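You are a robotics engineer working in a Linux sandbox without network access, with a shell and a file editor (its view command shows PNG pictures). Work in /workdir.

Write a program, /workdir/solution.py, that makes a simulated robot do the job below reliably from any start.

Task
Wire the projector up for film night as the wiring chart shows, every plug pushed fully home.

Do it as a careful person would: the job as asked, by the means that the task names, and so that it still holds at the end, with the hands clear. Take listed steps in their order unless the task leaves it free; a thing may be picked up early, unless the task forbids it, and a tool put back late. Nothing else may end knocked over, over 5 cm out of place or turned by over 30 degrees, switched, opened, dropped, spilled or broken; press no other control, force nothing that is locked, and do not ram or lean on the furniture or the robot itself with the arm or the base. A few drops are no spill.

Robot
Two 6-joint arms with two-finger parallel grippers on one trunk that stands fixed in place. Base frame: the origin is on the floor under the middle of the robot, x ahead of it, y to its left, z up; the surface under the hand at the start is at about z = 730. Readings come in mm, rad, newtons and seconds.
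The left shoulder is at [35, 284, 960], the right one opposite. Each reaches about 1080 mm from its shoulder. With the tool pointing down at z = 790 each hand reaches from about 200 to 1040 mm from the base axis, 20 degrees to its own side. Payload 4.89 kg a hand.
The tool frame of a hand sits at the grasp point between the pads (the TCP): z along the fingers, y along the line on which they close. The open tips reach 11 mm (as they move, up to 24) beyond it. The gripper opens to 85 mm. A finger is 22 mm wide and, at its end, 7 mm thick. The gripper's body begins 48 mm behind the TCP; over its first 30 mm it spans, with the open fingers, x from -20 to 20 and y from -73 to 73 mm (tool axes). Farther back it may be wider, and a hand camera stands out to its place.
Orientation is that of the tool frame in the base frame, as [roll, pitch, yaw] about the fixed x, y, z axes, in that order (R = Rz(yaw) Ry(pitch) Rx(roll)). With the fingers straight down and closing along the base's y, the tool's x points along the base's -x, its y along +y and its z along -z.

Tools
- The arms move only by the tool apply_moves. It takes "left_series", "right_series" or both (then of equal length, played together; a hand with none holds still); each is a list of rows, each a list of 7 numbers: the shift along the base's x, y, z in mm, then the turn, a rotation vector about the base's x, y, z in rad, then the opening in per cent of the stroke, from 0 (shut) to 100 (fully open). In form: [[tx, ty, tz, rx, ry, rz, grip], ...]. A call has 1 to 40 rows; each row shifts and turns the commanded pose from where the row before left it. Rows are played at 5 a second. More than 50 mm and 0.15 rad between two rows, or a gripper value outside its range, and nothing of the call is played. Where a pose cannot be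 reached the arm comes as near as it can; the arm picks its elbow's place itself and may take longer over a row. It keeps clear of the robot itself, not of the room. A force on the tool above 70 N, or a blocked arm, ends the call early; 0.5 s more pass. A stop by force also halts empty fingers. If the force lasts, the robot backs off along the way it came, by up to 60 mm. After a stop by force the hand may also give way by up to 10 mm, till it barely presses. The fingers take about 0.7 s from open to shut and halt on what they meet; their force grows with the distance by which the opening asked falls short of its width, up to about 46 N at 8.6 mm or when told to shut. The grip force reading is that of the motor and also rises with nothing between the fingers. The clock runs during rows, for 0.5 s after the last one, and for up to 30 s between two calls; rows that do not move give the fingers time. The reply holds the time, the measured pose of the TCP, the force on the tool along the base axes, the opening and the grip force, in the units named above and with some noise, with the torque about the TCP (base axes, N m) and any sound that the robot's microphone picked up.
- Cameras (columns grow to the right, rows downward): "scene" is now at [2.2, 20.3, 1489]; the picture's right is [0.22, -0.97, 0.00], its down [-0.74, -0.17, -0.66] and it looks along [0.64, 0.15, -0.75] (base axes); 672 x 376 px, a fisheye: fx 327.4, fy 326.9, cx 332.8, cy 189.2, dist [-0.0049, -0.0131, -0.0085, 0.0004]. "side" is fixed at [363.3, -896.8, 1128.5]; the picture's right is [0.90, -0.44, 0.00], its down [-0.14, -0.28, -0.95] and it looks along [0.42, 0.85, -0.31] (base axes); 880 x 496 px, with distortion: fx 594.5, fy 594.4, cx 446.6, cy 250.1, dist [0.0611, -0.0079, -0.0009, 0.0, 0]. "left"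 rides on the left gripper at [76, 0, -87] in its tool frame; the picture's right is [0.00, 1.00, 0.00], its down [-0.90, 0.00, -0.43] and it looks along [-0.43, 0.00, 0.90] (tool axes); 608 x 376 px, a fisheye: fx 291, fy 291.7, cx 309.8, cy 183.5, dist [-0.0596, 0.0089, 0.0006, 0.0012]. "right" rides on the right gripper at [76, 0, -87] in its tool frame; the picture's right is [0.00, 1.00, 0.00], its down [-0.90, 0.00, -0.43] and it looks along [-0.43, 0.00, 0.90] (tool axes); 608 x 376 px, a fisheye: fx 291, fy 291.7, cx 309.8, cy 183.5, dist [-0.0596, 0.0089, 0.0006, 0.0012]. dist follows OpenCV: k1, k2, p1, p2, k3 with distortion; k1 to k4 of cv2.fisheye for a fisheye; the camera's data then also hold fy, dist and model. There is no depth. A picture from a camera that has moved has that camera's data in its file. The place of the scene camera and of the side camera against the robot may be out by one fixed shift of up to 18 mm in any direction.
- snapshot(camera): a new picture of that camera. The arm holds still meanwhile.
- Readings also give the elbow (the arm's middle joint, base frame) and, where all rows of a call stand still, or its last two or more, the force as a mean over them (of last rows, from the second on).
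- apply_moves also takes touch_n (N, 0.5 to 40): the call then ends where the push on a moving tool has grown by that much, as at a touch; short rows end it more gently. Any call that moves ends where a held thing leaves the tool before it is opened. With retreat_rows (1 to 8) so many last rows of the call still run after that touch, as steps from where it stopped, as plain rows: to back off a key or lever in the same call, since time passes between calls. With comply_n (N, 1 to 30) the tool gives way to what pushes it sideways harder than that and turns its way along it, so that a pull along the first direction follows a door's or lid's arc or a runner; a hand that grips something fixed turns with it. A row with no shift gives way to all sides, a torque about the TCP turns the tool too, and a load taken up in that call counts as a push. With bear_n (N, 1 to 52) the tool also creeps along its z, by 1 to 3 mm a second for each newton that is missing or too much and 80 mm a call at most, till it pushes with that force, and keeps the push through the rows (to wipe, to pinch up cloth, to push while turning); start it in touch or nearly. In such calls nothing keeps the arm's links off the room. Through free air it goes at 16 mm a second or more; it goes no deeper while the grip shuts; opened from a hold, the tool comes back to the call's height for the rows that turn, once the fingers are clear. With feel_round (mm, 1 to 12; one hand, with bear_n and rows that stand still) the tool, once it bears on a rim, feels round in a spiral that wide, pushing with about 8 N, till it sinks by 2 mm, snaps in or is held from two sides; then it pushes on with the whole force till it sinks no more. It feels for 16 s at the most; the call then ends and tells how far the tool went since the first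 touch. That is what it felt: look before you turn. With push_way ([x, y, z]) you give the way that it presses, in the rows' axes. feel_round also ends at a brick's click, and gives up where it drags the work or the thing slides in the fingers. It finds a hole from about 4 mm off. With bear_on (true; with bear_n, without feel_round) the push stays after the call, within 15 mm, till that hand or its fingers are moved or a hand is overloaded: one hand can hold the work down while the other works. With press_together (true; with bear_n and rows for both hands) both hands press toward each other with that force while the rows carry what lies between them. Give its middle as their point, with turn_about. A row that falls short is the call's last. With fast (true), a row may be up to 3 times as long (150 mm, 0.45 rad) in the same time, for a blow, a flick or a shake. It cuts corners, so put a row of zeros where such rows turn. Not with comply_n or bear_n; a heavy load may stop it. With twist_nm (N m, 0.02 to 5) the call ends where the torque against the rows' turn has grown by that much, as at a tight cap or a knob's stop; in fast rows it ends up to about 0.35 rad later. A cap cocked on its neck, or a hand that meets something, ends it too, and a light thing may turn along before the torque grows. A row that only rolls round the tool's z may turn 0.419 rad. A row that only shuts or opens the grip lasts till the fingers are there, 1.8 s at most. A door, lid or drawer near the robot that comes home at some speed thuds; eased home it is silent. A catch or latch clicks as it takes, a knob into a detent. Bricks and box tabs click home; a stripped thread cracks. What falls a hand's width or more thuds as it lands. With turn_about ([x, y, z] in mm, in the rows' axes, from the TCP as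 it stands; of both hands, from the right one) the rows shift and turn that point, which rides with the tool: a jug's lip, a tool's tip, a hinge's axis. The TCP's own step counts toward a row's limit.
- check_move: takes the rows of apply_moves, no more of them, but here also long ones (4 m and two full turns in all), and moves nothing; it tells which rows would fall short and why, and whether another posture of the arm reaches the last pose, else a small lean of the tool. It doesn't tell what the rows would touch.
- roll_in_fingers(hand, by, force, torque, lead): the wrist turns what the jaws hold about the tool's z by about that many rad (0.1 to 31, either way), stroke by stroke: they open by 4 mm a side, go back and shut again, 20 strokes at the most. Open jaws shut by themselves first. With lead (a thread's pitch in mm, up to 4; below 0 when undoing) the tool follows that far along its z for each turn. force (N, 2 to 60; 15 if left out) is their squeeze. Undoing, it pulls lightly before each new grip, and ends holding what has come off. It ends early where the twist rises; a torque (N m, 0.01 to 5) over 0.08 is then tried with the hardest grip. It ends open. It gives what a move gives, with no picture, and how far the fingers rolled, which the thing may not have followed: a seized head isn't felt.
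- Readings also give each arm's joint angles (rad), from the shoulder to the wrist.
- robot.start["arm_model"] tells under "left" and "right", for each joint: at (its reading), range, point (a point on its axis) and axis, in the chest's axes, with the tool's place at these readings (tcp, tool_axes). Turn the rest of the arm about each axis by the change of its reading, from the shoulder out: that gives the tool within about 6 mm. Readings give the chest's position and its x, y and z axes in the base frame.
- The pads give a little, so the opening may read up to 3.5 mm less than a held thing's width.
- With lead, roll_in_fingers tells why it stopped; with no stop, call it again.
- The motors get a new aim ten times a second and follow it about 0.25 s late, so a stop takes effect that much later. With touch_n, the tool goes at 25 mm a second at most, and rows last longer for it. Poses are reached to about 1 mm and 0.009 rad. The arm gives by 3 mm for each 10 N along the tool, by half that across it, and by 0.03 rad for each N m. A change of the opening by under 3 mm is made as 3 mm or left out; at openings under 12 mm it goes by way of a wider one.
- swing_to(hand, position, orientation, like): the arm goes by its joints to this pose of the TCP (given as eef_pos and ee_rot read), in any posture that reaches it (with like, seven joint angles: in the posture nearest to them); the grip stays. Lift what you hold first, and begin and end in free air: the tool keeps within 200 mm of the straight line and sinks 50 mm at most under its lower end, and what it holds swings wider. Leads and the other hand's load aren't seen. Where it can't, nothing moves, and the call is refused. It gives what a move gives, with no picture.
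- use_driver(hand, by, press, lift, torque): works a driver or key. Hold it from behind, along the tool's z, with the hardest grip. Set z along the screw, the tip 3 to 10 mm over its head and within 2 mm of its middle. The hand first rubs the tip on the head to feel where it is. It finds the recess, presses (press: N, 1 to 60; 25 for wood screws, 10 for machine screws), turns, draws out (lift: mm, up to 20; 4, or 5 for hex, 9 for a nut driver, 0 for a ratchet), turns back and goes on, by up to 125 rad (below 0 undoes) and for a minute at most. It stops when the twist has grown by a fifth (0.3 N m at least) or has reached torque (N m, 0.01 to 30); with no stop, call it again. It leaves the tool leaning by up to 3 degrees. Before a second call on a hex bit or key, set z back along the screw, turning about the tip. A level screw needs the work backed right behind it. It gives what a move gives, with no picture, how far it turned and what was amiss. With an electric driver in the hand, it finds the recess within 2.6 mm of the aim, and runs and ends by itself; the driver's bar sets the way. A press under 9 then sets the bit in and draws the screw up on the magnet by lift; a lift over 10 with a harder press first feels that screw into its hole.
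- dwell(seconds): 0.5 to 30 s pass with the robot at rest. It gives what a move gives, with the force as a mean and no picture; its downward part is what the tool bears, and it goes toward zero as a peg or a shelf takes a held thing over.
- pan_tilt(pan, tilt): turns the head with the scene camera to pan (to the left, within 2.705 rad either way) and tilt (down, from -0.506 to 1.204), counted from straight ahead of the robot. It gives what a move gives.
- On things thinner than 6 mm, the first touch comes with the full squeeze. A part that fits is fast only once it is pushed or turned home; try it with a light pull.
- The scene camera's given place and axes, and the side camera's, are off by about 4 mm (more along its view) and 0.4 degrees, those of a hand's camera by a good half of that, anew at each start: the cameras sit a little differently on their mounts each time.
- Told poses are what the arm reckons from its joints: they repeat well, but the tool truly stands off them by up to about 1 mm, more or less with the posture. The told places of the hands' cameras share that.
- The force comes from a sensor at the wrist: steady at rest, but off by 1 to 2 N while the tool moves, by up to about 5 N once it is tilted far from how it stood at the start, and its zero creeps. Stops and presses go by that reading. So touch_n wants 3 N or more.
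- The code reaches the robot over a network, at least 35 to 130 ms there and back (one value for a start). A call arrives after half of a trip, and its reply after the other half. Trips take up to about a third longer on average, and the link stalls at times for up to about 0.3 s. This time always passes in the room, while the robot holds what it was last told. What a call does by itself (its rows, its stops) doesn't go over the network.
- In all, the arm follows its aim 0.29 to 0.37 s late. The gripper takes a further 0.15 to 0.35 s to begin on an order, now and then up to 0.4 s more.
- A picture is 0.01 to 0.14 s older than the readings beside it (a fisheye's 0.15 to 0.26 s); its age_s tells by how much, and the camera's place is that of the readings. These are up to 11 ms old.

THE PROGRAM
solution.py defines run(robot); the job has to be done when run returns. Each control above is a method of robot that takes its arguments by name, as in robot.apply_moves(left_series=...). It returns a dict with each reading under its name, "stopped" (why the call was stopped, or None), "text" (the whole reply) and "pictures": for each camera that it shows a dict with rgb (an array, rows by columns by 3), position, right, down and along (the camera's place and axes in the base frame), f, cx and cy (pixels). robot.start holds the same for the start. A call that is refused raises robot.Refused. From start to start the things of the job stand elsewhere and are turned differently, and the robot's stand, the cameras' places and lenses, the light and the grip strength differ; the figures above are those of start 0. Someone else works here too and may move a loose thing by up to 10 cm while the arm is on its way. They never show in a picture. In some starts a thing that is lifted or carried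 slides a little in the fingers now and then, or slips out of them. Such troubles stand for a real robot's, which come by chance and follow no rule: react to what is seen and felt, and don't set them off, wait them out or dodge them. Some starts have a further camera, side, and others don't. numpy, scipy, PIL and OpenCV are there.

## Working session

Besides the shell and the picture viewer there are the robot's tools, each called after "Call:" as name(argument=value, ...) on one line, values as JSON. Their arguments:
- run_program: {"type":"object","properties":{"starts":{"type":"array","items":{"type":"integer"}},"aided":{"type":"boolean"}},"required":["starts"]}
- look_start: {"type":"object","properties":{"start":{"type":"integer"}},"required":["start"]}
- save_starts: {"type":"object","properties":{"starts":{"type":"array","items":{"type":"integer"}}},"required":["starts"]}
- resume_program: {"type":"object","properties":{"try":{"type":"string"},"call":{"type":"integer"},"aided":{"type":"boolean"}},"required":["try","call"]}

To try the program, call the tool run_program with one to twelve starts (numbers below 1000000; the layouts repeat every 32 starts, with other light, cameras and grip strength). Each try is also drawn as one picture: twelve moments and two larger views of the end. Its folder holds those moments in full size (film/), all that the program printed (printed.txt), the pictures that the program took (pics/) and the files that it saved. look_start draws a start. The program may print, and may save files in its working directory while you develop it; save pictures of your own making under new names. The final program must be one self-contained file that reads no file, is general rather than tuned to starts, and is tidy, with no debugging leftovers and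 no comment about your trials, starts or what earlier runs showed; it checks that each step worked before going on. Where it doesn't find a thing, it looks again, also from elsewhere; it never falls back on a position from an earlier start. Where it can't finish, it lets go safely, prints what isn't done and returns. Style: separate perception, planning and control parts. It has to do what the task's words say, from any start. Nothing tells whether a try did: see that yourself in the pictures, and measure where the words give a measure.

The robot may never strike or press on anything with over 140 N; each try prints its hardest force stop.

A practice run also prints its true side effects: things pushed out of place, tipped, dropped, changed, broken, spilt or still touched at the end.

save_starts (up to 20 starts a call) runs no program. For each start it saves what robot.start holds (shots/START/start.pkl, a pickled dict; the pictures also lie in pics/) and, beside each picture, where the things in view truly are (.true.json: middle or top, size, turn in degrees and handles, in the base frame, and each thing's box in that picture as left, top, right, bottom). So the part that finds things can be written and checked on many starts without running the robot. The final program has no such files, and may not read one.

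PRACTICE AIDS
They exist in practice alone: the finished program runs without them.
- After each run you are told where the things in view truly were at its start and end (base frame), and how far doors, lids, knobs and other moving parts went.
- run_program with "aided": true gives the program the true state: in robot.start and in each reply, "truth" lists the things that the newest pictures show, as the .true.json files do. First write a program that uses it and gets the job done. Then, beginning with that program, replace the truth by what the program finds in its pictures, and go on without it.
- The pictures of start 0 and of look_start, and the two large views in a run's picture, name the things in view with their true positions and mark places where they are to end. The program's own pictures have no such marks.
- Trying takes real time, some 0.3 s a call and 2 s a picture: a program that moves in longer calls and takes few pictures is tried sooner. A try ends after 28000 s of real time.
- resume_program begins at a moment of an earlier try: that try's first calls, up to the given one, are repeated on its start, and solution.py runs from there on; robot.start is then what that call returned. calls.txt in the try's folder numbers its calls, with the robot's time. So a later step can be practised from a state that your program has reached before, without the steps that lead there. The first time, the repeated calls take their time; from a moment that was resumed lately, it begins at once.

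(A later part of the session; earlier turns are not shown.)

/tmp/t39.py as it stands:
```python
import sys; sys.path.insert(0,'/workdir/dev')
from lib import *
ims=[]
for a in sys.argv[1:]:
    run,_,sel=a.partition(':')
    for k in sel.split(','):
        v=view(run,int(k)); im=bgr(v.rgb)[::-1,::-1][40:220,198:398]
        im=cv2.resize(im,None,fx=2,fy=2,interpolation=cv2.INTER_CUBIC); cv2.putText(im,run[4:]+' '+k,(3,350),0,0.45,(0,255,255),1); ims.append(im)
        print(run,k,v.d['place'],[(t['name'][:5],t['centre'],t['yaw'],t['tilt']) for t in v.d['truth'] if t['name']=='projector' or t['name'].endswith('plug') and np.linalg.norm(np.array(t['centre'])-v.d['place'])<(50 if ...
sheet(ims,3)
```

```bash
cd /workdir && cat parts/60_grasps.py; cat dev/harness.py; cat /tmp/extra.py; cat dev/ev.sh dev/ins.py
```

```text
# =============================================================================
# Planning: room for the gripper, grasps and paths
# =============================================================================

SPARE_REACH = 12.0
TRAVEL_Z = 950.0
HOVER = 80.0


@lru_cache(maxsize=None)
def gripper_hull(opening):
    """Points on the gripper's and its camera's outside, in the tool frame."""
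    spread = opening / 2
    sections = np.array([(FINGER_REACH, 11, spread + 7.5), (0, 11, spread + 9), (-10, 16, spread + 15),
                         (-24, 20, spread + 32), (-48, 20, 0.45 * spread + 54), (-66, 20, 0.22 * spread + 64),
                         (-78, 20, 0.22 * spread + 64), (-90, 38, 45), (-150, 40, 42), (-200, 48, 48)])
    points = []
    for z in np.r_[FINGER_REACH:-90:-6, -90:-200:-12]:
        x, y = (np.interp(-z, -sections[:, 0], sections[:, k]) for k in (1, 2))
        corner = 0.75 if z < -85 else 1.0
        points += [(x * i, y * j, z) if 0 in (i, j) else (corner * x * i, corner * y * j, z)
                   for i in (-1, 0, 1) for j in (-1, 0, 1)]
    points += [(x, y, z) for x in (50, 75, 100) for y in (-24, 0, 24) for z in (-115, -72)]
    return np.array(points, float)


def room_at(pose, opening, boxes, load=()):
    """How far the gripper, with the points of its load, stays from the boxes."""
    points = pose.place + np.vstack([gripper_hull(round(opening)), *load]) @ pose.axes.T
    return min(box.distance(points).min() for box in boxes)


def room_along(poses, opening, boxes, load=()):
    return min(room_at(start.toward(end, part), opening, boxes, load)
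               for start, end in zip(poses, poses[1:]) for part in np.linspace(0.04, 1, 25))


def path_between(start, goal, opening, boxes, load=()):
    """Poses that lead to the goal: straight if there is room, else farther out or higher up."""
    def raised(pose, z, back):
        return pose.shifted(np.array([-back, 0.0, max(0.0, z - pose.place[2])]))

    paths = [[goal]] + [[raised(start, z, back), raised(goal, z, back), goal]
                        for z, back in ((0, 40), (870, 0), (870, 50), (TRAVEL_Z, 0))]
    enough = min(12.0, room_at(start, opening, boxes, load) - 1, room_at(goal, opening, boxes, load) - 1)
    return next((path for path in paths if room_along([start] + path, opening, boxes, load) >= enough), paths[-1])


@dataclass(frozen=True)
class Grasp:
    """A pinch on a plug, or on its lead so far back from it."""
    hand: str
    pose: Pose
    opening: float
    width: float
    back: float
    style: tuple
    cost: float

    @property
    def hover(self):
        return self.pose.shifted(HOVER * UP)

    @property
    def for_plugging(self):
        return self.style[0] == "straight"


def pinch_pose(spot, heading, lean):
    """The pose whose pads close on the spot, with their lowest corner on the table."""
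    rise, slope = spot[2] - TABLE_Z, max(np.tan(lean), 1e-3)
    middle = (min(rise / slope, FINGER_WIDTH * np.cos(lean)) - rise * slope) / 2
    corner = np.array([*spot[:2], TABLE_Z]) - middle * ahead(heading)
    return Pose(corner - tool_axes(heading, lean) @ [FINGER_WIDTH / 2, 0, FINGER_REACH], heading, lean)


def straight_pinch(plug, lean):
    return pinch_pose(plug.point(-3.0), plug.heading, lean)


class Places:
    """A set of places on the table."""

    def __init__(self, parts):
        self.places = np.vstack([np.zeros((1, 3)), *parts])[:, :2]
        self.tree = cKDTree(self.places)

    def distance(self, points):
        return self.tree.query(np.reshape(points, (-1, 3))[:, :2])[0]

    def within(self, spot, heading, half_length, half_width):
        near = self.places[self.tree.query_ball_point(spot[:2], np.hypot(half_length, half_width))]
        local = (near - spot[:2]) @ turned(heading)[:2, :2]
        return np.all(np.abs(local) < [half_length, half_width], axis=1).sum() > 4


class Clutter:
    """What lies round a task's plug and its stretch of lead: anything, other plugs, and leads in the air."""

    def __init__(self, maps, task):
        plug = task.plug
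        lead = Places([np.linspace(a, b, 3) for a, b in zip((plug.point(BOOT_END), *plug.lead), plug.lead)])
        flat, bulky, arches = [], [], []
        for table in maps:
            foreign = np.zeros_like(table.seen)
            for colour in PLUGS:
                covered = table.covered(colour) & self._nearest_to(table, maps)
                if colour in (plug.colour, "black"):
                    points = table.points[covered]
                    gap = np.minimum(plug.box().distance(points), lead.distance(points) - LEAD_WIDTH / 2)
                    covered[covered] = gap > (4.5 if colour == plug.colour else 2.0)
                foreign |= covered
                arches += self._arches(table, table.points[covered], [s for s in task.seated if s.colour == colour])
            flat.append(table.points[foreign])
            bulky.append(table.points[table.bulky(foreign)])
        self.anything, self.plugs, self.arches = Places(flat + arches), Places(bulky), Places(arches)

    @staticmethod
    def _nearest_to(table, maps):
        offsets = [np.abs(table.points[..., 1] - other.view.place[1]) for other in (table, *maps)]
        return offsets[0] < np.min(offsets, axis=0) + 40

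    @staticmethod
    def _arches(table, points, seated):
        """All the places where a seated plug's lead may hang, given where it shows."""
        parts = []
        for plug, height in product(seated, (0.0, 12.0, 24.0, 36.0, 46.0)):
            raised = table.raised(points, height)
            from_plug = np.linalg.norm((raised - plug.middle)[:, :2], axis=1)
            parts.append(raised[from_plug < ARCH_LENGTH - 1.5 * height])
        return parts

    def landing(self, spot, heading, width):
        """How wide to open round a thing, and what is under the fingers then: nothing, a lead or more."""
        for margin in (5.0, 2.5):
            zone = (spot, heading, FINGER_WIDTH / 2 + 3, width / 2 + margin + FINGER_THICKNESS + 1.5)
            if not self.anything.within(*zone) and not self.arches.within(spot, heading, 24, zone[3] + 8):
                return width + 2 * margin, "nothing"
        blocked = self.plugs.within(*zone) or self.arches.within(spot, heading, 24, zone[3] + 8)
        return width + 2 * margin, "more" if blocked else "lead"

    def room_round(self, plug):
        points = [plug.point(along) for along in range(-30, 25, 9)]
        return min(self.anything.distance(points).min(), self.arches.distance(points).min() - 12)


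class GraspPlanner:
    """Chooses how to take a plug: straight for plugging in, or anyhow to lay it down elsewhere."""

    PLUGGING_LEANS = np.radians([15.0, 25.0])
    SKEWS_AND_LEANS = np.radians([(0, 0), (0, 15), (180, 0), (25, 20), (-25, 20), (45, 30), (-45, 30)])

    def __init__(self, reaches, boxes):
        self.reaches, self.boxes = reaches, boxes

    def fits(self, hand, pose, opening, room=5.0):
        above = pose.shifted(HOVER * UP)
        return (min(self.reaches[hand].spare(pose), self.reaches[hand].spare(above)) > SPARE_REACH
                and all(room_at(pose.toward(above, part), opening, self.boxes) > room for part in (0, 0.3, 0.6)))

    def ways_to_plug(self, seat):
        """The hands and leans with which a plug can be pushed into its seat."""
        return [(hand, lean) for lean in self.PLUGGING_LEANS for hand in HANDS
                if self.reaches[hand].spare(self.plugging_pose(seat, lean)) > SPARE_REACH + 8]

    @staticmethod
    def plugging_pose(seat, lean):
        lying = replace(seat, middle=np.array([*seat.middle[:2], TABLE_Z + seat.shape.height / 2]))
        return straight_pinch(lying, lean).shifted(seat.middle - lying.middle)

    def straight_grasps(self, task, clutter):
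        plug = task.plug
        opening, under = clutter.landing(plug.point(-3.0), plug.heading, plug.shape.width)
        crowding = {"nothing": 0, "lead": 9, "more": 24}[under] / (1 + task.tries.total())
        for hand, lean in self.ways_to_plug(task.seat):
            pose = straight_pinch(plug, lean)
            if self.fits(hand, pose, opening):
                spare = self.reaches[hand].spare(self.plugging_pose(task.seat, lean))
                cost = crowding + 4 * (lean - self.PLUGGING_LEANS[0]) - min(spare, 100) / 400
                yield Grasp(hand, pose, opening, plug.shape.width, 0.0, ("straight", hand, lean), cost)

    @staticmethod
    def pinch_spots(task):
        """The plug's middle and the spots where its lead lies on the table: place, heading, width and way back."""
        plug = task.plug
        if plug.score:
            yield plug.middle, plug.heading, plug.shape.width, 0.0
        raised_ends = [s for s in (task.seated if plug.score else [task.seat, *task.seated]) if s.colour == plug.colour]
        for k in range(3, len(plug.lead) - 2, 2):
            spot = np.array([*plug.lead[k][:2], TABLE_Z + LEAD_WIDTH / 2])
            if all(np.linalg.norm((spot - end.middle)[:2]) > ARCH_LENGTH - 20 for end in raised_ends):
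                yield spot, heading_of(plug.lead[k - 2] - plug.lead[k + 2]), LEAD_WIDTH, LEAD_STEP * k - BOOT_END

    def shifting_grasps(self, task, clutter):
        for spot, heading, width, back in self.pinch_spots(task):
            overlaid = clutter.anything.within(spot, heading, FINGER_WIDTH / 2 + 3, width / 2 - 1)
            for skew, lean in self.SKEWS_AND_LEANS:
                span = width / abs(np.cos(skew)) + FINGER_WIDTH * abs(np.tan(skew))
                opening, under = clutter.landing(spot, heading + skew, span)
                crowding = {"nothing": 0, "lead": 5 if back or lean else 1.5, "more": 7}[under]
                cost = (2 + (0.6 + back / 120 if back else 0) + abs(np.sin(skew)) + 0.1 * abs(skew)
                        + 5 * overlaid + crowding - (opening - span) / 12)
                pose = pinch_pose(spot, wrapped(heading + skew), lean)
                style = ("shift", np.ceil(back / 45), abs(np.sin(skew)) > 0.1)
                for hand in HANDS:
                    comfort = min(self.reaches[hand].spare(pose), 150) / 600
                    yield Grasp(hand, pose, opening, width, back, style, cost - comfort)

    def best_grasp(self, task, clutter, hand_at_hand=None):
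        """The cheapest grasp; those in a style that was tried before cost more."""
        def price(grasp):
            return grasp.cost + 1.5 * task.tries[grasp.style] - 0.3 * (grasp.hand == hand_at_hand)

        grasps = list(self.shifting_grasps(task, clutter))
        if task.plug.score and not task.keep_out:
            grasps += self.straight_grasps(task, clutter)
        return next((g for g in sorted(grasps, key=price) if self.fits(g.hand, g.pose, g.opening, room=4.0)), None)

    @staticmethod
    def resting_places(task, grasp):
        """Ways to lay the plug down, each with what it costs to get there and the turn that it takes."""
        plug, options = task.plug, []
        for shift in grid(np.zeros(3), ahead(0.0), rightward(0.0), 340, 460, 20.0).reshape(-1, 3):
            middle = np.array([*plug.middle[:2], TABLE_Z + plug.shape.height / 2]) + shift
            backward = -shift @ ahead(plug.heading)
            if task.free_area.distance(middle) > 0 or (task.keep_out and task.keep_out.covers(middle, 45)):
                continue
            if np.linalg.norm(shift) < 30 or (not plug.score and backward < 60):
                continue
            cost = np.linalg.norm(shift) / 100 + np.linalg.norm(middle - task.seat.middle) / 200
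            cost += (np.linalg.norm(shift) - backward) * grasp.back / 8000
            if task.other_end is not None:
                span, new_span = (np.linalg.norm(place - task.other_end) for place in (plug.middle, middle))
                cost += max(0.0, new_span - max(span, 230.0)) / 15 + max(0.0, span - new_span - 40) / 50
            for turn in np.radians([0, -30, 30, -60, 60, -90, 90]):
                lying = replace(plug, middle=middle, heading=wrapped(plug.heading + turn))
                awkward = (0.8 + grasp.back / 40) * abs(turn) + 2 * max(0.0, abs(lying.heading) - 1.8)
                options.append((cost + awkward, turn, lying))
        return sorted(options, key=lambda option: option[0])

    def resting_pose(self, task, grasp, clutter):
        """Where the hand can lay the plug down: free to be taken straight, with its lead off the other plugs."""
        best_cost, best_pose = np.inf, grasp.pose
        ways = self.ways_to_plug(task.seat)
        far_point = (task.plug.point(BOOT_END), *task.plug.lead)[-1]
        others = Places([other.middle for other in task.loose if other.colour != task.plug.colour])
        for cost, turn, lying in self.resting_places(task, grasp):
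            if cost > best_cost:
                break
            cost += max(0.0, lying.shape.width / 2 + 26 - clutter.room_round(lying)) / 4
            cost += max(0.0, 35 - others.distance(np.linspace(lying.point(-50), far_point, 12)).min()) / 20
            place = lying.middle + turned(turn) @ (grasp.pose.place - task.plug.middle)
            pose = Pose(np.array([*place[:2], grasp.pose.place[2]]), grasp.pose.heading + turn, grasp.pose.lean)
            if (cost < best_cost and clutter.arches.distance(place)[0] > 35 and self.fits(grasp.hand, pose, 40, room=8.0)
                    and any(self.fits(hand, straight_pinch(lying, lean), 30, room=25.0) for hand, lean in ways)):
                best_cost, best_pose = cost, pose
        return best_pose


# ---- development harness
import pickle as _pk, time as _time
_LOG=open('log.txt','w')
def log(*a): print(*a,file=_LOG,flush=True)
np.set_printoptions(suppress=True,precision=2,linewidth=200)
_VIEWS=[]
class _Spy:
    def __init__(s,r): s._r=r; s.start=r.start; s.Refused=r.Refused; s.n=0; s.truth=r.start.get('truth')
    def __getattr__(s,name):
        def call(**kw):
            s.n+=1
            r=getattr(s._r,name)(**kw)
            s.truth=r.get('truth',s.truth)
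            if name=='apply_moves':
                for h in HANDS:
                    if h+'_series' in kw:
                        extra=[l[:110] for l in r['text'].split('\n') if not l.startswith(('left','right','clock','chest','head'))]
                        p=pose_of(np.array(r[h+'_eef_pos']),Rotation.from_euler('xyz',r[h+'_ee_rot']).as_matrix())
                        log(f"#{s.n} t{r['clock']} {h[0]} n{len(kw[h+'_series'])}",r[h+'_eef_pos'],'h%.1f l%.1f'%(np.degrees(p.heading),np.degrees(p.lean)),'F',r[h+'_contact_force'],'w',r[h+'_grip_width'],{k:v for k,v in kw.items() if 'series' not in k and k not in('push_way','turn_about')} or '',extra or '')
            elif name=='snapshot': log(f'#{s.n} snap',kw['camera'],'view',len(_VIEWS))
            return r
        return call
_look=Hand.look
def _look2(self):
    pic=self.body.robot.snapshot(camera=self.name)["pictures"][self.name]
    k=len(_VIEWS); _VIEWS.append(1)
    d={a:b for a,b in pic.items() if a!='rgb'}
    _pk.dump(dict(pic=d,png=cv2.imencode('.png',pic['rgb'])[1],opening=self.opening,mount=self.mount,hand=self.name,place=self.place,axes=self.axes,truth=self.body.robot.truth),open(f'v{k:03d}.pkl','wb'))
    return View(pic,self.opening,self.mount)
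Hand.look=_look2
_run=run
def run(robot):
    _run(_Spy(robot))
def true_plug(job,plug):
    out=[]
    for t in job.body.robot.truth or []:
        if t['name']==plug.colour+' plug':
            h=np.radians(t['yaw']+90); m=np.array(t['centre'])-ahead(h)*(max(t['size'])/2-25)
            if np.linalg.norm(m-plug.middle)<60: out.append(('TRUE',m,round(np.degrees(wrapped(h))),t['tilt']))
    return out
Bench.TOLERABLE_SHIFT = 10.0
#!/bin/bash
# compact event list of a run
grep -E 'CHOSEN|SETBACK|RESULT|  rest|gripped|SNAG|HOOKED|FOUND|pop|thud|above 70|too high|blocked' /workdir/runs/$1/log.txt | sed -E 's/np.float(64|32)//g; s/array//g; s/0\.2617993877991494/15/g; s/0\.4363323129985824/25/g; s/[(),]//g; s/ lead into//; s/(gripped [0-9.]+).*/\1/; s/RESULT.*/OK/; s/FOUND.*/FOUND/; s/straight (left|right)//; s/([0-9])\.[0-9]+ /\1 /g; s/\.[0-9]*( *)\]/]/g; s/ +/ /g' | tr -d "'" | cut -c1-${2:-130} | tr '\n' ' ' | sed -E 's/CHOSEN/\n/g; s/ +/ /g'; echo
"""ins.py RUN [every]: the insertions that ended in a setback"""
import re,sys
run=sys.argv[1]; n=int(sys.argv[2]) if len(sys.argv)>2 else 3
blk=[]
for l in open(f'/workdir/runs/{run}/log.txt'):
    if l.startswith('CHOSEN'): blk=[]
    blk.append(l)
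    if l.startswith('  SETBACK ') and any(b.startswith('  TRY') for b in blk):
        print(blk[0].strip()); out=[];k=0
        for b in blk:
            m=re.match(r'    (in|dr) \[ *([-\d.]+) +([-\d.]+) *\] \[ *([-\d.]+) +([-\d.]+) *\](.*?)(\S+)? (True|False)',b)
            if m:
                k+=1
                if k%n==0: out.append(f"{float(m[2]):.1f}:{float(m[3]):.0f}({float(m[4]):.0f},{float(m[5]):.0f})"+(f"w{m[7]}" if m[1]=='dr' else ''))
            elif ' snap ' in b and 'view' in b: out.append('v'+b.split()[-1])
            elif b.startswith(('  TRY','  BEHIND','  SETBACK','  SNAG','  socket','  gripped','  close')): out.append('\n '+re.sub(r'np.float\d\d|array| +',' ',b.strip())[:130])
            elif 'heard' in b or 'stopped' in b and 'touch' not in b: out.append('<'+b[b.rfind('['):][:70].strip()+'>')
        print(' '.join(out))
```

```bash
cd /workdir && ls runs | grep 013; for r in $(ls runs | grep 013); do echo == $r; python dev/ins.py $r 4 | cut -c1-700 | head -30; done
```

```text
013_start49
013_start50
013_start51
013_start52
013_start54
013_start55
013_start56
013_start57
013_start58
013_start59
013_start60
013_start62
== 013_start49
== 013_start50
== 013_start51
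== 013_start52
== 013_start54
== 013_start55
== 013_start56
CHOSEN red lead into PROJECTOR POWER [792.25 -61.08]
v84 
 close [( ([791.5 , -59.58]), -54,  (1.0), 44)] [('TRUE',  ([791., -60., 736.]), -55, 90)] 
 gripped 11.6 [ 0.24 -0.42 0.87] v85 v86 v87 
 socket ( ([855.87, -61.92, 781.39]),  ([ 0.01, -0.7 , -0.8 ]),  (4.7), 0.95) v88 
 TRY red left (0, 0) -2.0:-0(-1,-0) 1.1:5(-2,0) 2.8:10(-4,1)w11.9 6.5:15(0,0)w11.6 10.8:16(2,1)w11.9 18.2:11(2,0)w11.6 23.0:10(2,-1)w11.6 27.5:11(2,-1)w11.6 31.9:11(3,-0)w11.6 37.1:11(2,-1)w11.9 40.7:15(2,1)w11.9 
 BEHIND 5.4 [ 0.4 0.7 -0.3] v89 41.3:3(0,-0)w5.1 43.0:14(1,4)w4.1 44.7:24(2,4)w4.1 45.8:32(2,4)w4.1 47.8:43(1,5)w4.1 48.2:54(2,9)w4.1 <['heard: snap', 'stopped in row 9 (left hand): the force on the tool c> 
 SNAG [813.9 38.7 810.1] [-0.3 -2.3 -4.2] v90 
 SETBACK2 the lead is caught v91 
 SETBACK the plug does not snap home
== 013_start57
CHOSEN green lead into PROJECTOR AUDIO [831.75 -67.29]
v101 
 close [( ([832.35, -66.89]), -70,  (0.98), 39)] [('TRUE',  ([832.32, -68.12, 736. ]), -70, 90)] 
 gripped 10.8 [ 0.62 -0.63 0.07] v102 v103 v104 
 socket ( ([915.69, -11.02, 782.05]),  ([-1.81, 0.5 , -0.23]),  (-0.8), 0.94) v105 
 TRY green left (0, 0) -2.0:-0(0,-1) 1.7:2(-3,1) 3.9:8(-2,2) 7.2:9(-0,1)w10.8 10.9:15(1,1)w10.8 15.8:14(2,0)w10.8 19.1:19(2,-1)w10.8 
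 BEHIND 5.6 [ 0.1 -0.7 0. ] v106 22.1:3(-0,0)w5.6 22.1:20(2,2)w5.6 <['stops so far: 1, the hardest at 70 N', 'stopped in row 3 (left hand)> v107 
 SETBACK the plug does not snap home
CHOSEN green lead into PROJECTOR AUDIO [804.75 -35.46]
v117 
 close [( ([804.5 , -37.16]), -70,  (0.99), 40)] [('TRUE',  ([805.32, -37.12, 737. ]), -70, 85)] 
 gripped 10.8 [-0.83 -0.37 0.57] v118 v119 v120 
 socket ( ([925.77, -10.5 , 781.52]),  ([-0.44, -0.93, -1.54]),  (-2.5), 0.94) v121 
 TRY green right (0, 0) -2.0:0(-0,-0) 1.3:3(0,0) 4.4:6(-2,3) 7.4:9(-0,2)w10.8 7.6:23(-1,3)w10.8 
 BEHIND 0.0 [ 0.3 -0.2 0.3] v122 
 BEHIND 6.5 [ 0.3 -0.7 0.1] v123 9.5:13(-1,2)w6.5 9.7:24(-0,4)w6.5 11.0:37(-3,6)w6.5 14.9:41(-6,6)w6.8 18.9:43(-2,4)w7.6 20.2:52(-2,5)w7.6 v124 
 SETBACK the plug does not snap home
== 013_start58
CHOSEN black lead into PROJECTOR VIDEO 2 [717.   -27.48]
v78 
 close [( ([719. , -27.58]), 90,  (0.85), 36)] [('TRUE',  ([716.97, -28.5 , 736. ]), 94, 90)] 
 gripped 21.2 [0.5 0.29 0.57] v79 v80 v81 
 socket ( ([ 861.14, -102.06, 782.74]),  ([-2.42, 1.26, 1.04]),  (-2.0), 0.95) v82 
 TRY black right (0, 0) -2.0:0(-0,-0) 1.9:0(0,-0) 4.6:6(-0,0) 6.2:12(-1,1)w20.8 10.6:15(-4,-0)w20.8 15.0:15(-4,0)w20.8 21.2:11(-4,-0)w20.8 26.2:10(-3,-2)w20.8 27.9:22(-1,1)w20.8 
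 BEHIND 2.8 [-0.3 0. 0.5] v83 29.7:8(0,1)w3.2 31.4:15(0,1)w3.2 33.7:24(1,3)w2.8 33.9:36(-1,3)w2.8 34.0:51(0,5)w2.8 v84 
 SETBACK the plug does not snap home
== 013_start59
== 013_start60
== 013_start62
```

```bash
cd /workdir && cat /tmp/t33.py; python /tmp/t33.py runs/012* runs/013* | cut -c1-260; grep -n "shows_seated" -A22 parts/40_plugs.py
```

```text
import re,sys,glob
rows={}
for run in sys.argv[1:]:
    P=[];beh=False;tries=0
    for l in open(run+'/log.txt'):
        if l.startswith('CHOSEN'): P=[];beh=False;tries=0
        m=re.match(r'    (in|dr) \[ *([-\d.]+) +([-\d.]+)',l)
        if m: P.append((float(m[2]),float(m[3])))
        if l.startswith('  BEHIND'): beh=True
        if l.startswith('  TRY'): tries+=1
        if l.startswith('  RESULT'):
            w=l.split(); key=w[1][:5]+' '+w[4][:4]
            d=float(re.search(r'(left|right) ([-\d.]+)',l)[2])
            rows.setdefault(key,[]).append(f"{max(p[1] for p in P):.0f}{'B' if beh else ''}/{d:.0f}"+(f"x{tries}" if tries>1 else ''))
for k,v in sorted(rows.items()): print(k,' '.join(v))
black MEDI 15/8 19/10 25B/11 18/8 14/10 14/10 17/10 21/10 23/10 23/10 14/9 23/9 22/10 13/8 12/10 15/10 15/10 20/11 12/13 16/8 11/8 12/12 12/9 20/11
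black PROJ 26B/17 37B/26 13/11 17/12 16/18 19/12 14/10 16/12 16/8 34B/25 14/9 16/13 19/12 26B/31 12/10 13/10 27B/26 13/10x2 13/20 27B/20 16/11 14/14 24B/14 20/11
blue MEDI 14/15 15/16 27B/18 17/15 11/16 13/14 14/14 11/14 17/13 19/14 20/15 18/14 15/16 16/13 11/17 14/15 18/15 19/16 15/14 16/15 17/15 13/17 10/14 10/14
blue MODE 14/14 21/14 14/12 29B/16 12/12 16/15 16/13 16/14 20/14 22/16 37B/20 10/13 18/12 25B/17 58B/21 11/13 22/14 21/11x2 19/14 20/13 20/16 14/14 33B/18 18/14
green LOUD 15/44 25B/36 12/14 12/13 14/13 10/15 15/16 27B/60 26B/40 16/47 10/17 12/16 16/16 15/16 16/14 18/27 14/15 21/32 31B/47 12/17 15/17 16/33 15/14 15/18
green PROJ 7/12 10/13 28B/44 13/12 11/13 19/15 16/15 19/15 13/16x7 20/24 14/12 10/15 10/13 12/13 22/15 14/13 16/22 13/14 25B/23 24B/16 21/22 19/15 17/14 10/13
red POWE 22/11 10/11 19/10 22/9 10/11 14/9 26B/14 12/10 19/10 10/12 13/12 10/13 12/12 21/12 20/13 19/12 17/11 16/13 15/12 18/12 11/11 19/9 11/12 16/10
red PROJ 15/9 15/8 15/19 15/12 9/8 17/15 12/8 13/11 15/11 14/8 12/7 14/10 12/7 15/11 11/9 15/11 10/8 22/21 16/12 12/8 13/9 10/10 11/10
99:    def shows_seated(self, plug):
100-        """How plainly the view shows the lead behind a seated plug, from 0 to 1; None if that place is hidden."""
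101-        points = grid(plug.point(BOOT_END - 10), rightward(plug.heading), ahead(plug.heading), 20, 20, 1.0)
102-        rgb, seen = self.view.sample(self.view.rgb, points)
103-        if not seen.all() or any(box.hides(self.view.place, points, 2.0).any() for box in self.devices):
104-            return None
105-        return float(colour_shares(rgb, self.wood)[plug.colour].max(axis=1).mean())
106-
107-    def covered(self, colour):
108-        """Where things of that colour cover the map; the other things' rims and shadows do not count as black."""
109-        covered = self.shares[colour] > 0.5
110-        if colour == "black":
111-            coloured = np.maximum.reduce([self.shares[other] for other in PLUGS if other != colour]) > 0.5
112-            to_coloured, to_any_plug = (ndimage.distance_transform_edt(~mask) * self.step
113-                                        for mask in (coloured, self.bulky(coloured | covered)))
114-            shadow = self.like_wood & ((to_coloured < 5) | (to_any_plug < 8))
115-            covered &= ~shadow & (to_coloured > 1.7)
116-        return covered
117-
118-    def bulky(self, mask):
119-        """The parts of a mask that are too thick for a lead."""
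120-        disc = cv2.getStructuringElement(cv2.MORPH_ELLIPSE, (round(8.5 / self.step),) * 2)
121-        return ndimage.binary_opening(mask, disc)
```

```bash
cd /workdir && awk '/CHOSEN black lead into PROJECTOR/{c++} c==1' runs/013_start58/log.txt | grep -E '^    (in|dr|back)|BEHIND|SETBACK|RESULT' | sed -E 's/ +/ /g' | head -62 | awk 'NR%2==0 || /BEHIND|SETB/' ; python /tmp/t39.py 013_start58:83,84
```

```text
 in [-4.13 -0.21] [-0.4 -0.4] False
 in [-2.03 0.2 ] [-0.1 -0.4] False
 in [-0.13 -0.22] [-0.5 -0.6] False
 in [1.88 0.4 ] [ 0. -0.3] False
 in [4.05 0.69] [-0.3 -0.3] False
 in [4.64 5.58] [-0.5 0.2] False
 in [5.63 8.37] [-0.7 1.1] False
 dr [ 6.15 12.36] [-0.9 1.4] -0.008 [-0.12 0.1 -0.07] -2.0 20.8 False
 dr [ 7.69 15.85] [-1. 1.4] -0.022 [-0.08 0.22 -0.04] -2.0 20.8 False
 dr [10.6 14.97] [-3.5 -0.1] -0.015 [-0.08 0.28 -0.07] -2.0 20.8 False
 dr [12.08 15.35] [-3.9 0.2] -0.01 [-0.14 0.27 -0.09] -2.0 20.8 False
 dr [14.98 15.03] [-4.4 0. ] 0.002 [-0.11 0.32 -0.11] -2.0 20.8 False
 dr [18.56 11. ] [-5.3 -0.4] 0.033 [-0.14 0.26 -0.09] -2.0 20.8 False
 dr [21.24 10.86] [-3.8 -0.3] -0.027 [-0.26 0.26 -0.1 ] -2.0 20.8 False
 dr [23.52 11.24] [-4.3 -0.3] -0.025 [-0.25 0.25 -0.09] -2.0 20.8 False
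 dr [26.2 10.4] [-2.6 -1.5] 0.005 [-0.3 0.25 -0.1 ] -2.0 20.8 False
 dr [27.83 14.65] [-3.9 -0.1] -0.025 [-0.26 0.23 -0.11] -2.0 20.8 False
 dr [27.88 22.43] [-1.4 0.7] -0.022 [-0.05 0.28 -0.11] -2.1 20.8 False
 BEHIND 2.8 [-0.3 0. 0.5]
 dr [29.27 4.59] [-0.1 0.9] -0.02 [-0.05 0.09 -0.02] -2.1 2.8 False
 dr [30.01 8.59] [-0.1 1.1] -0.0 [-0.06 0.16 -0.01] -2.1 3.2 False
 dr [31.03 12.97] [2. 1.] 0.011 [-0.03 0.21 -0.01] -2.1 3.2 False
 dr [32.22 16.87] [-0.4 0.3] 0.014 [-0.05 0.3 -0.01] -2.2 3.2 False
 dr [33.66 20.57] [-0.3 2.3] 0.009 [-0.09 0.41 -0.02] -2.2 2.8 False
 dr [33.84 26.65] [-0.8 3.5] -0.052 [-0.04 0.52 -0.02] -2.2 2.8 False
 dr [33.92 32.24] [-0.9 2.6] -0.053 [-0.04 0.6 -0.05] -2.2 2.8 False
 dr [33.95 41.89] [0.6 3.4] -0.002 [-0.08 0.75 -0.13] -2.2 2.8 False
 dr [33.96 47.88] [0.3 4.2] 0.08 [-0.04 0.94 -0.11] -2.2 2.8 False
 dr [34.04 53.17] [0.2 3.4] 0.006 [-0.05 1.03 -0.08] -2.2 2.8 False
 SETBACK the plug does not snap home
013_start58 83 [ 822.5 -197.5  799.5] [('black', [859.0, -199.0, 779.0], -94.0, 97), ('proje', [960.0, -108.0, 776.0], -87.0, 0)]
013_start58 84 [719.1 -44.6 918.9] [('proje', [960.0, -108.0, 776.0], -87.0, 0)]
```

View /workdir/view/a.png

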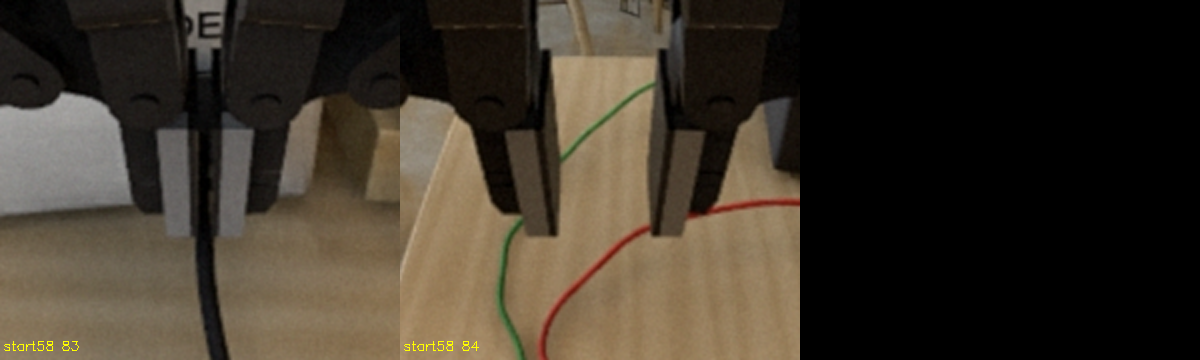

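```bash
cd /workdir && cat runs/*/log.txt runs/*/printed.txt 2>/dev/null | grep -oE "heard[^']*" | sort | uniq -c | sort -rn | head; grep -h "shown" runs/01[123]*/log.txt | sed -E 's/.*\[//; s/\]//' | python -c "
import sys,numpy as np
v=[[float(x) for x in l.strip().split(', ') if x!='None'] for l in sys.stdin]
m=np.array([max(x) if x else 9 for x in v]); print(len(m),(m==9).sum(),np.sort(m)[:20].round(2))"; sed -n 1,98p parts/40_plugs.py
```

```text
    805 heard: snap
      4 heard: pop
      1 heard: thud
1711 0 [0.37 0.4  0.41 0.44 0.48 0.49 0.52 0.56 0.56 0.57 0.57 0.59 0.59 0.59
 0.59 0.63 0.66 0.66 0.68 0.68]

# =============================================================================
# Perception: plugs and leads on the table
# =============================================================================

WORK_AREA = (np.array([TABLE_EDGE_X, -700.0]), np.array([1000.0, 560.0]))
MAP_Z = TABLE_Z + 6.0
LEAD_STEP, LEAD_NEAR_PLUG = 6.0, 260.0


def colour_shares(rgb, wood):
    """For each lead's colour, how much each pixel looks like it, from 0 to 1."""
    tone = rgb / wood
    red, green, blue = np.moveaxis(tone / (tone.mean(axis=-1, keepdims=True) + 0.08), -1, 0)
    hues = {"red": ramp(red - green, 0.1, 0.65),
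            "green": ramp(green - np.maximum(red, blue), 0.02, 0.3),
            "blue": ramp(blue - green, 0.3, 0.75)}
    darkness = ramp(tone.min(axis=-1), 0.85, 0.4)
    shares = {colour: np.maximum(hue, ramp(hue, 0.1, 0.5) * darkness) for colour, hue in hues.items()}
    shares["black"] = ramp(tone.max(axis=-1), 0.75, 0.45) * ramp(np.maximum.reduce(list(hues.values())), 0.7, 0.3)
    return {colour: share.astype(np.float32) for colour, share in shares.items()}


class TableMap:
    """What one view shows of the table round a centre, as seen from straight above."""

    def __init__(self, view, faces, seated, centre, radius, step):
        self.view, self.step = view, step
        self.low = np.maximum(centre[:2] - radius, WORK_AREA[0])
        high = np.minimum(centre[:2] + radius, WORK_AREA[1])
        xs, ys = (np.arange(a, b, step) for a, b in zip(self.low, high))
        self.points = np.stack(np.broadcast_arrays(xs[:, None], ys[None, :], MAP_Z), axis=-1)
        rgb, self.seen = view.sample(view.rgb, self.points)
        self.devices = [box for face in faces for box in face.boxes()]
        for box in self.devices + [plug.box() for plug in seated]:
            self.seen &= ~box.hides(view.place, self.points, 4.0)
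        self.seen &= self.points[..., 0] < max(face.middle[0] for face in faces) + 10
        rgb[~self.seen] = np.median(rgb[self.seen], axis=0) if self.seen.any() else 128
        wood = cv2.medianBlur(rgb.astype(np.uint8), 2 * round(30 / step) + 1).astype(np.float32) + 1
        self.wood = np.median(wood, axis=(0, 1))
        self.shares = colour_shares(rgb, wood)
        red, _, blue = np.moveaxis(rgb / wood, -1, 0)
        self.like_wood = (red > 0.31) & (blue < 1.1 * red)

    def at(self, image, places):
        cells = np.moveaxis((places[..., :2] - self.low) / self.step, -1, 0)
        return ndimage.map_coordinates(image, cells, order=1, output=np.float32)

    def _probes(self, shape, middle, heading):
        """Places that a plug lying so would cover or leave bare, with weights that add up to its score."""
        slant = np.abs((middle - self.view.place) @ turned(heading))
        slant = slant / slant[2]
        length = HALF_BODY + shape.height / 2 * slant[0] * (0.7 if shape.round else 1.0)
        width = shape.width / 2 * np.hypot(1, slant[1]) if shape.round else (shape.width + shape.height * slant[1]) / 2
        lengthwise, crosswise = np.linspace(-0.8, 0.8, 7) * length, np.linspace(-0.6, 0.6, 3) * width
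        nose = length + 2.5 if shape.round else length + shape.pin + 2.5
        groups = [
            (0.55, [(x, y) for x in lengthwise for y in (1.5 - width, 0, width - 1.5)]),
            (0.20, [(x, y) for x in (2 - length, length - 2) for y in crosswise]),
            (0.25, [(BOOT_END - x, 0) for x in (-3, 0, 3, 6, 9)]),
            (-0.50, [(x, y) for x in lengthwise for y in (-width - 2, width + 2)]),
            (-0.25, [(nose, y) for y in crosswise]),
            (-1.00, [(nose + 5, y) for y in np.arange(-10, 11, 2.5)]),
            (-0.25, [(-length - x, y * max(width - 1.5, 5.5)) for x in (2.5, 5, 9) for y in (-1, 1)]),
        ]
        offsets = np.array([place for _, places in groups for place in places])
        weights = np.array([weight / len(places) for weight, places in groups for _ in places])
        return offsets @ turned(heading)[:2, :2].T, weights

    def _best_pose(self, colour, share, middle, headings, reach, step):
        line = np.arange(-reach, reach + step / 2, step)
        middles = middle[:2] + np.stack(np.meshgrid(line, line), axis=-1).reshape(-1, 2)
        best = None
        for heading in headings:
            offsets, weights = self._probes(PLUGS[colour], middle, heading)
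            scores = self.at(share, middles[:, None] + offsets) @ weights
            if best is None or scores.max() > best.score:
                place = np.array([*middles[np.argmax(scores)], TABLE_Z + PLUGS[colour].height / 2])
                best = Plug(colour, place, wrapped(heading), score=float(scores.max()))
        return best

    def plugs(self, colour):
        """The loose plugs of that colour, the clearest first."""
        share = self.shares[colour]
        without_shadows = share * (1 - 0.6 * self.like_wood) if colour == "black" and self.step < 1 else share
        bulk = cv2.GaussianBlur(share, (0, 0), 4.5 / self.step)
        peaks = (bulk == ndimage.maximum_filter(bulk, round(24 / self.step))) & (bulk > 0.4)
        found = []
        for peak in self.points[peaks][np.argsort(-bulk[peaks])[:6]]:
            rough = self._best_pose(colour, share, peak, np.radians(np.arange(0, 360, 10)), 10.0, 2.0)
            headings = rough.heading + np.radians(np.arange(-10, 11, 2))
            plug = self._best_pose(colour, without_shadows, rough.middle, headings, 4.0, 0.5)
            nose = np.array([plug.point(along) for along in (18, 22, 26, 30)])
            unseen = 1 - self.at(self.seen.astype(np.float32), nose).mean()
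            lead = follow_lead([self], colour, plug.point(BOOT_END), plug.heading + np.pi, LEAD_NEAR_PLUG)
            found.append(replace(plug, score=max(plug.score, rough.score) - 0.25 * unseen, lead=lead))
        return distinct(found)
```

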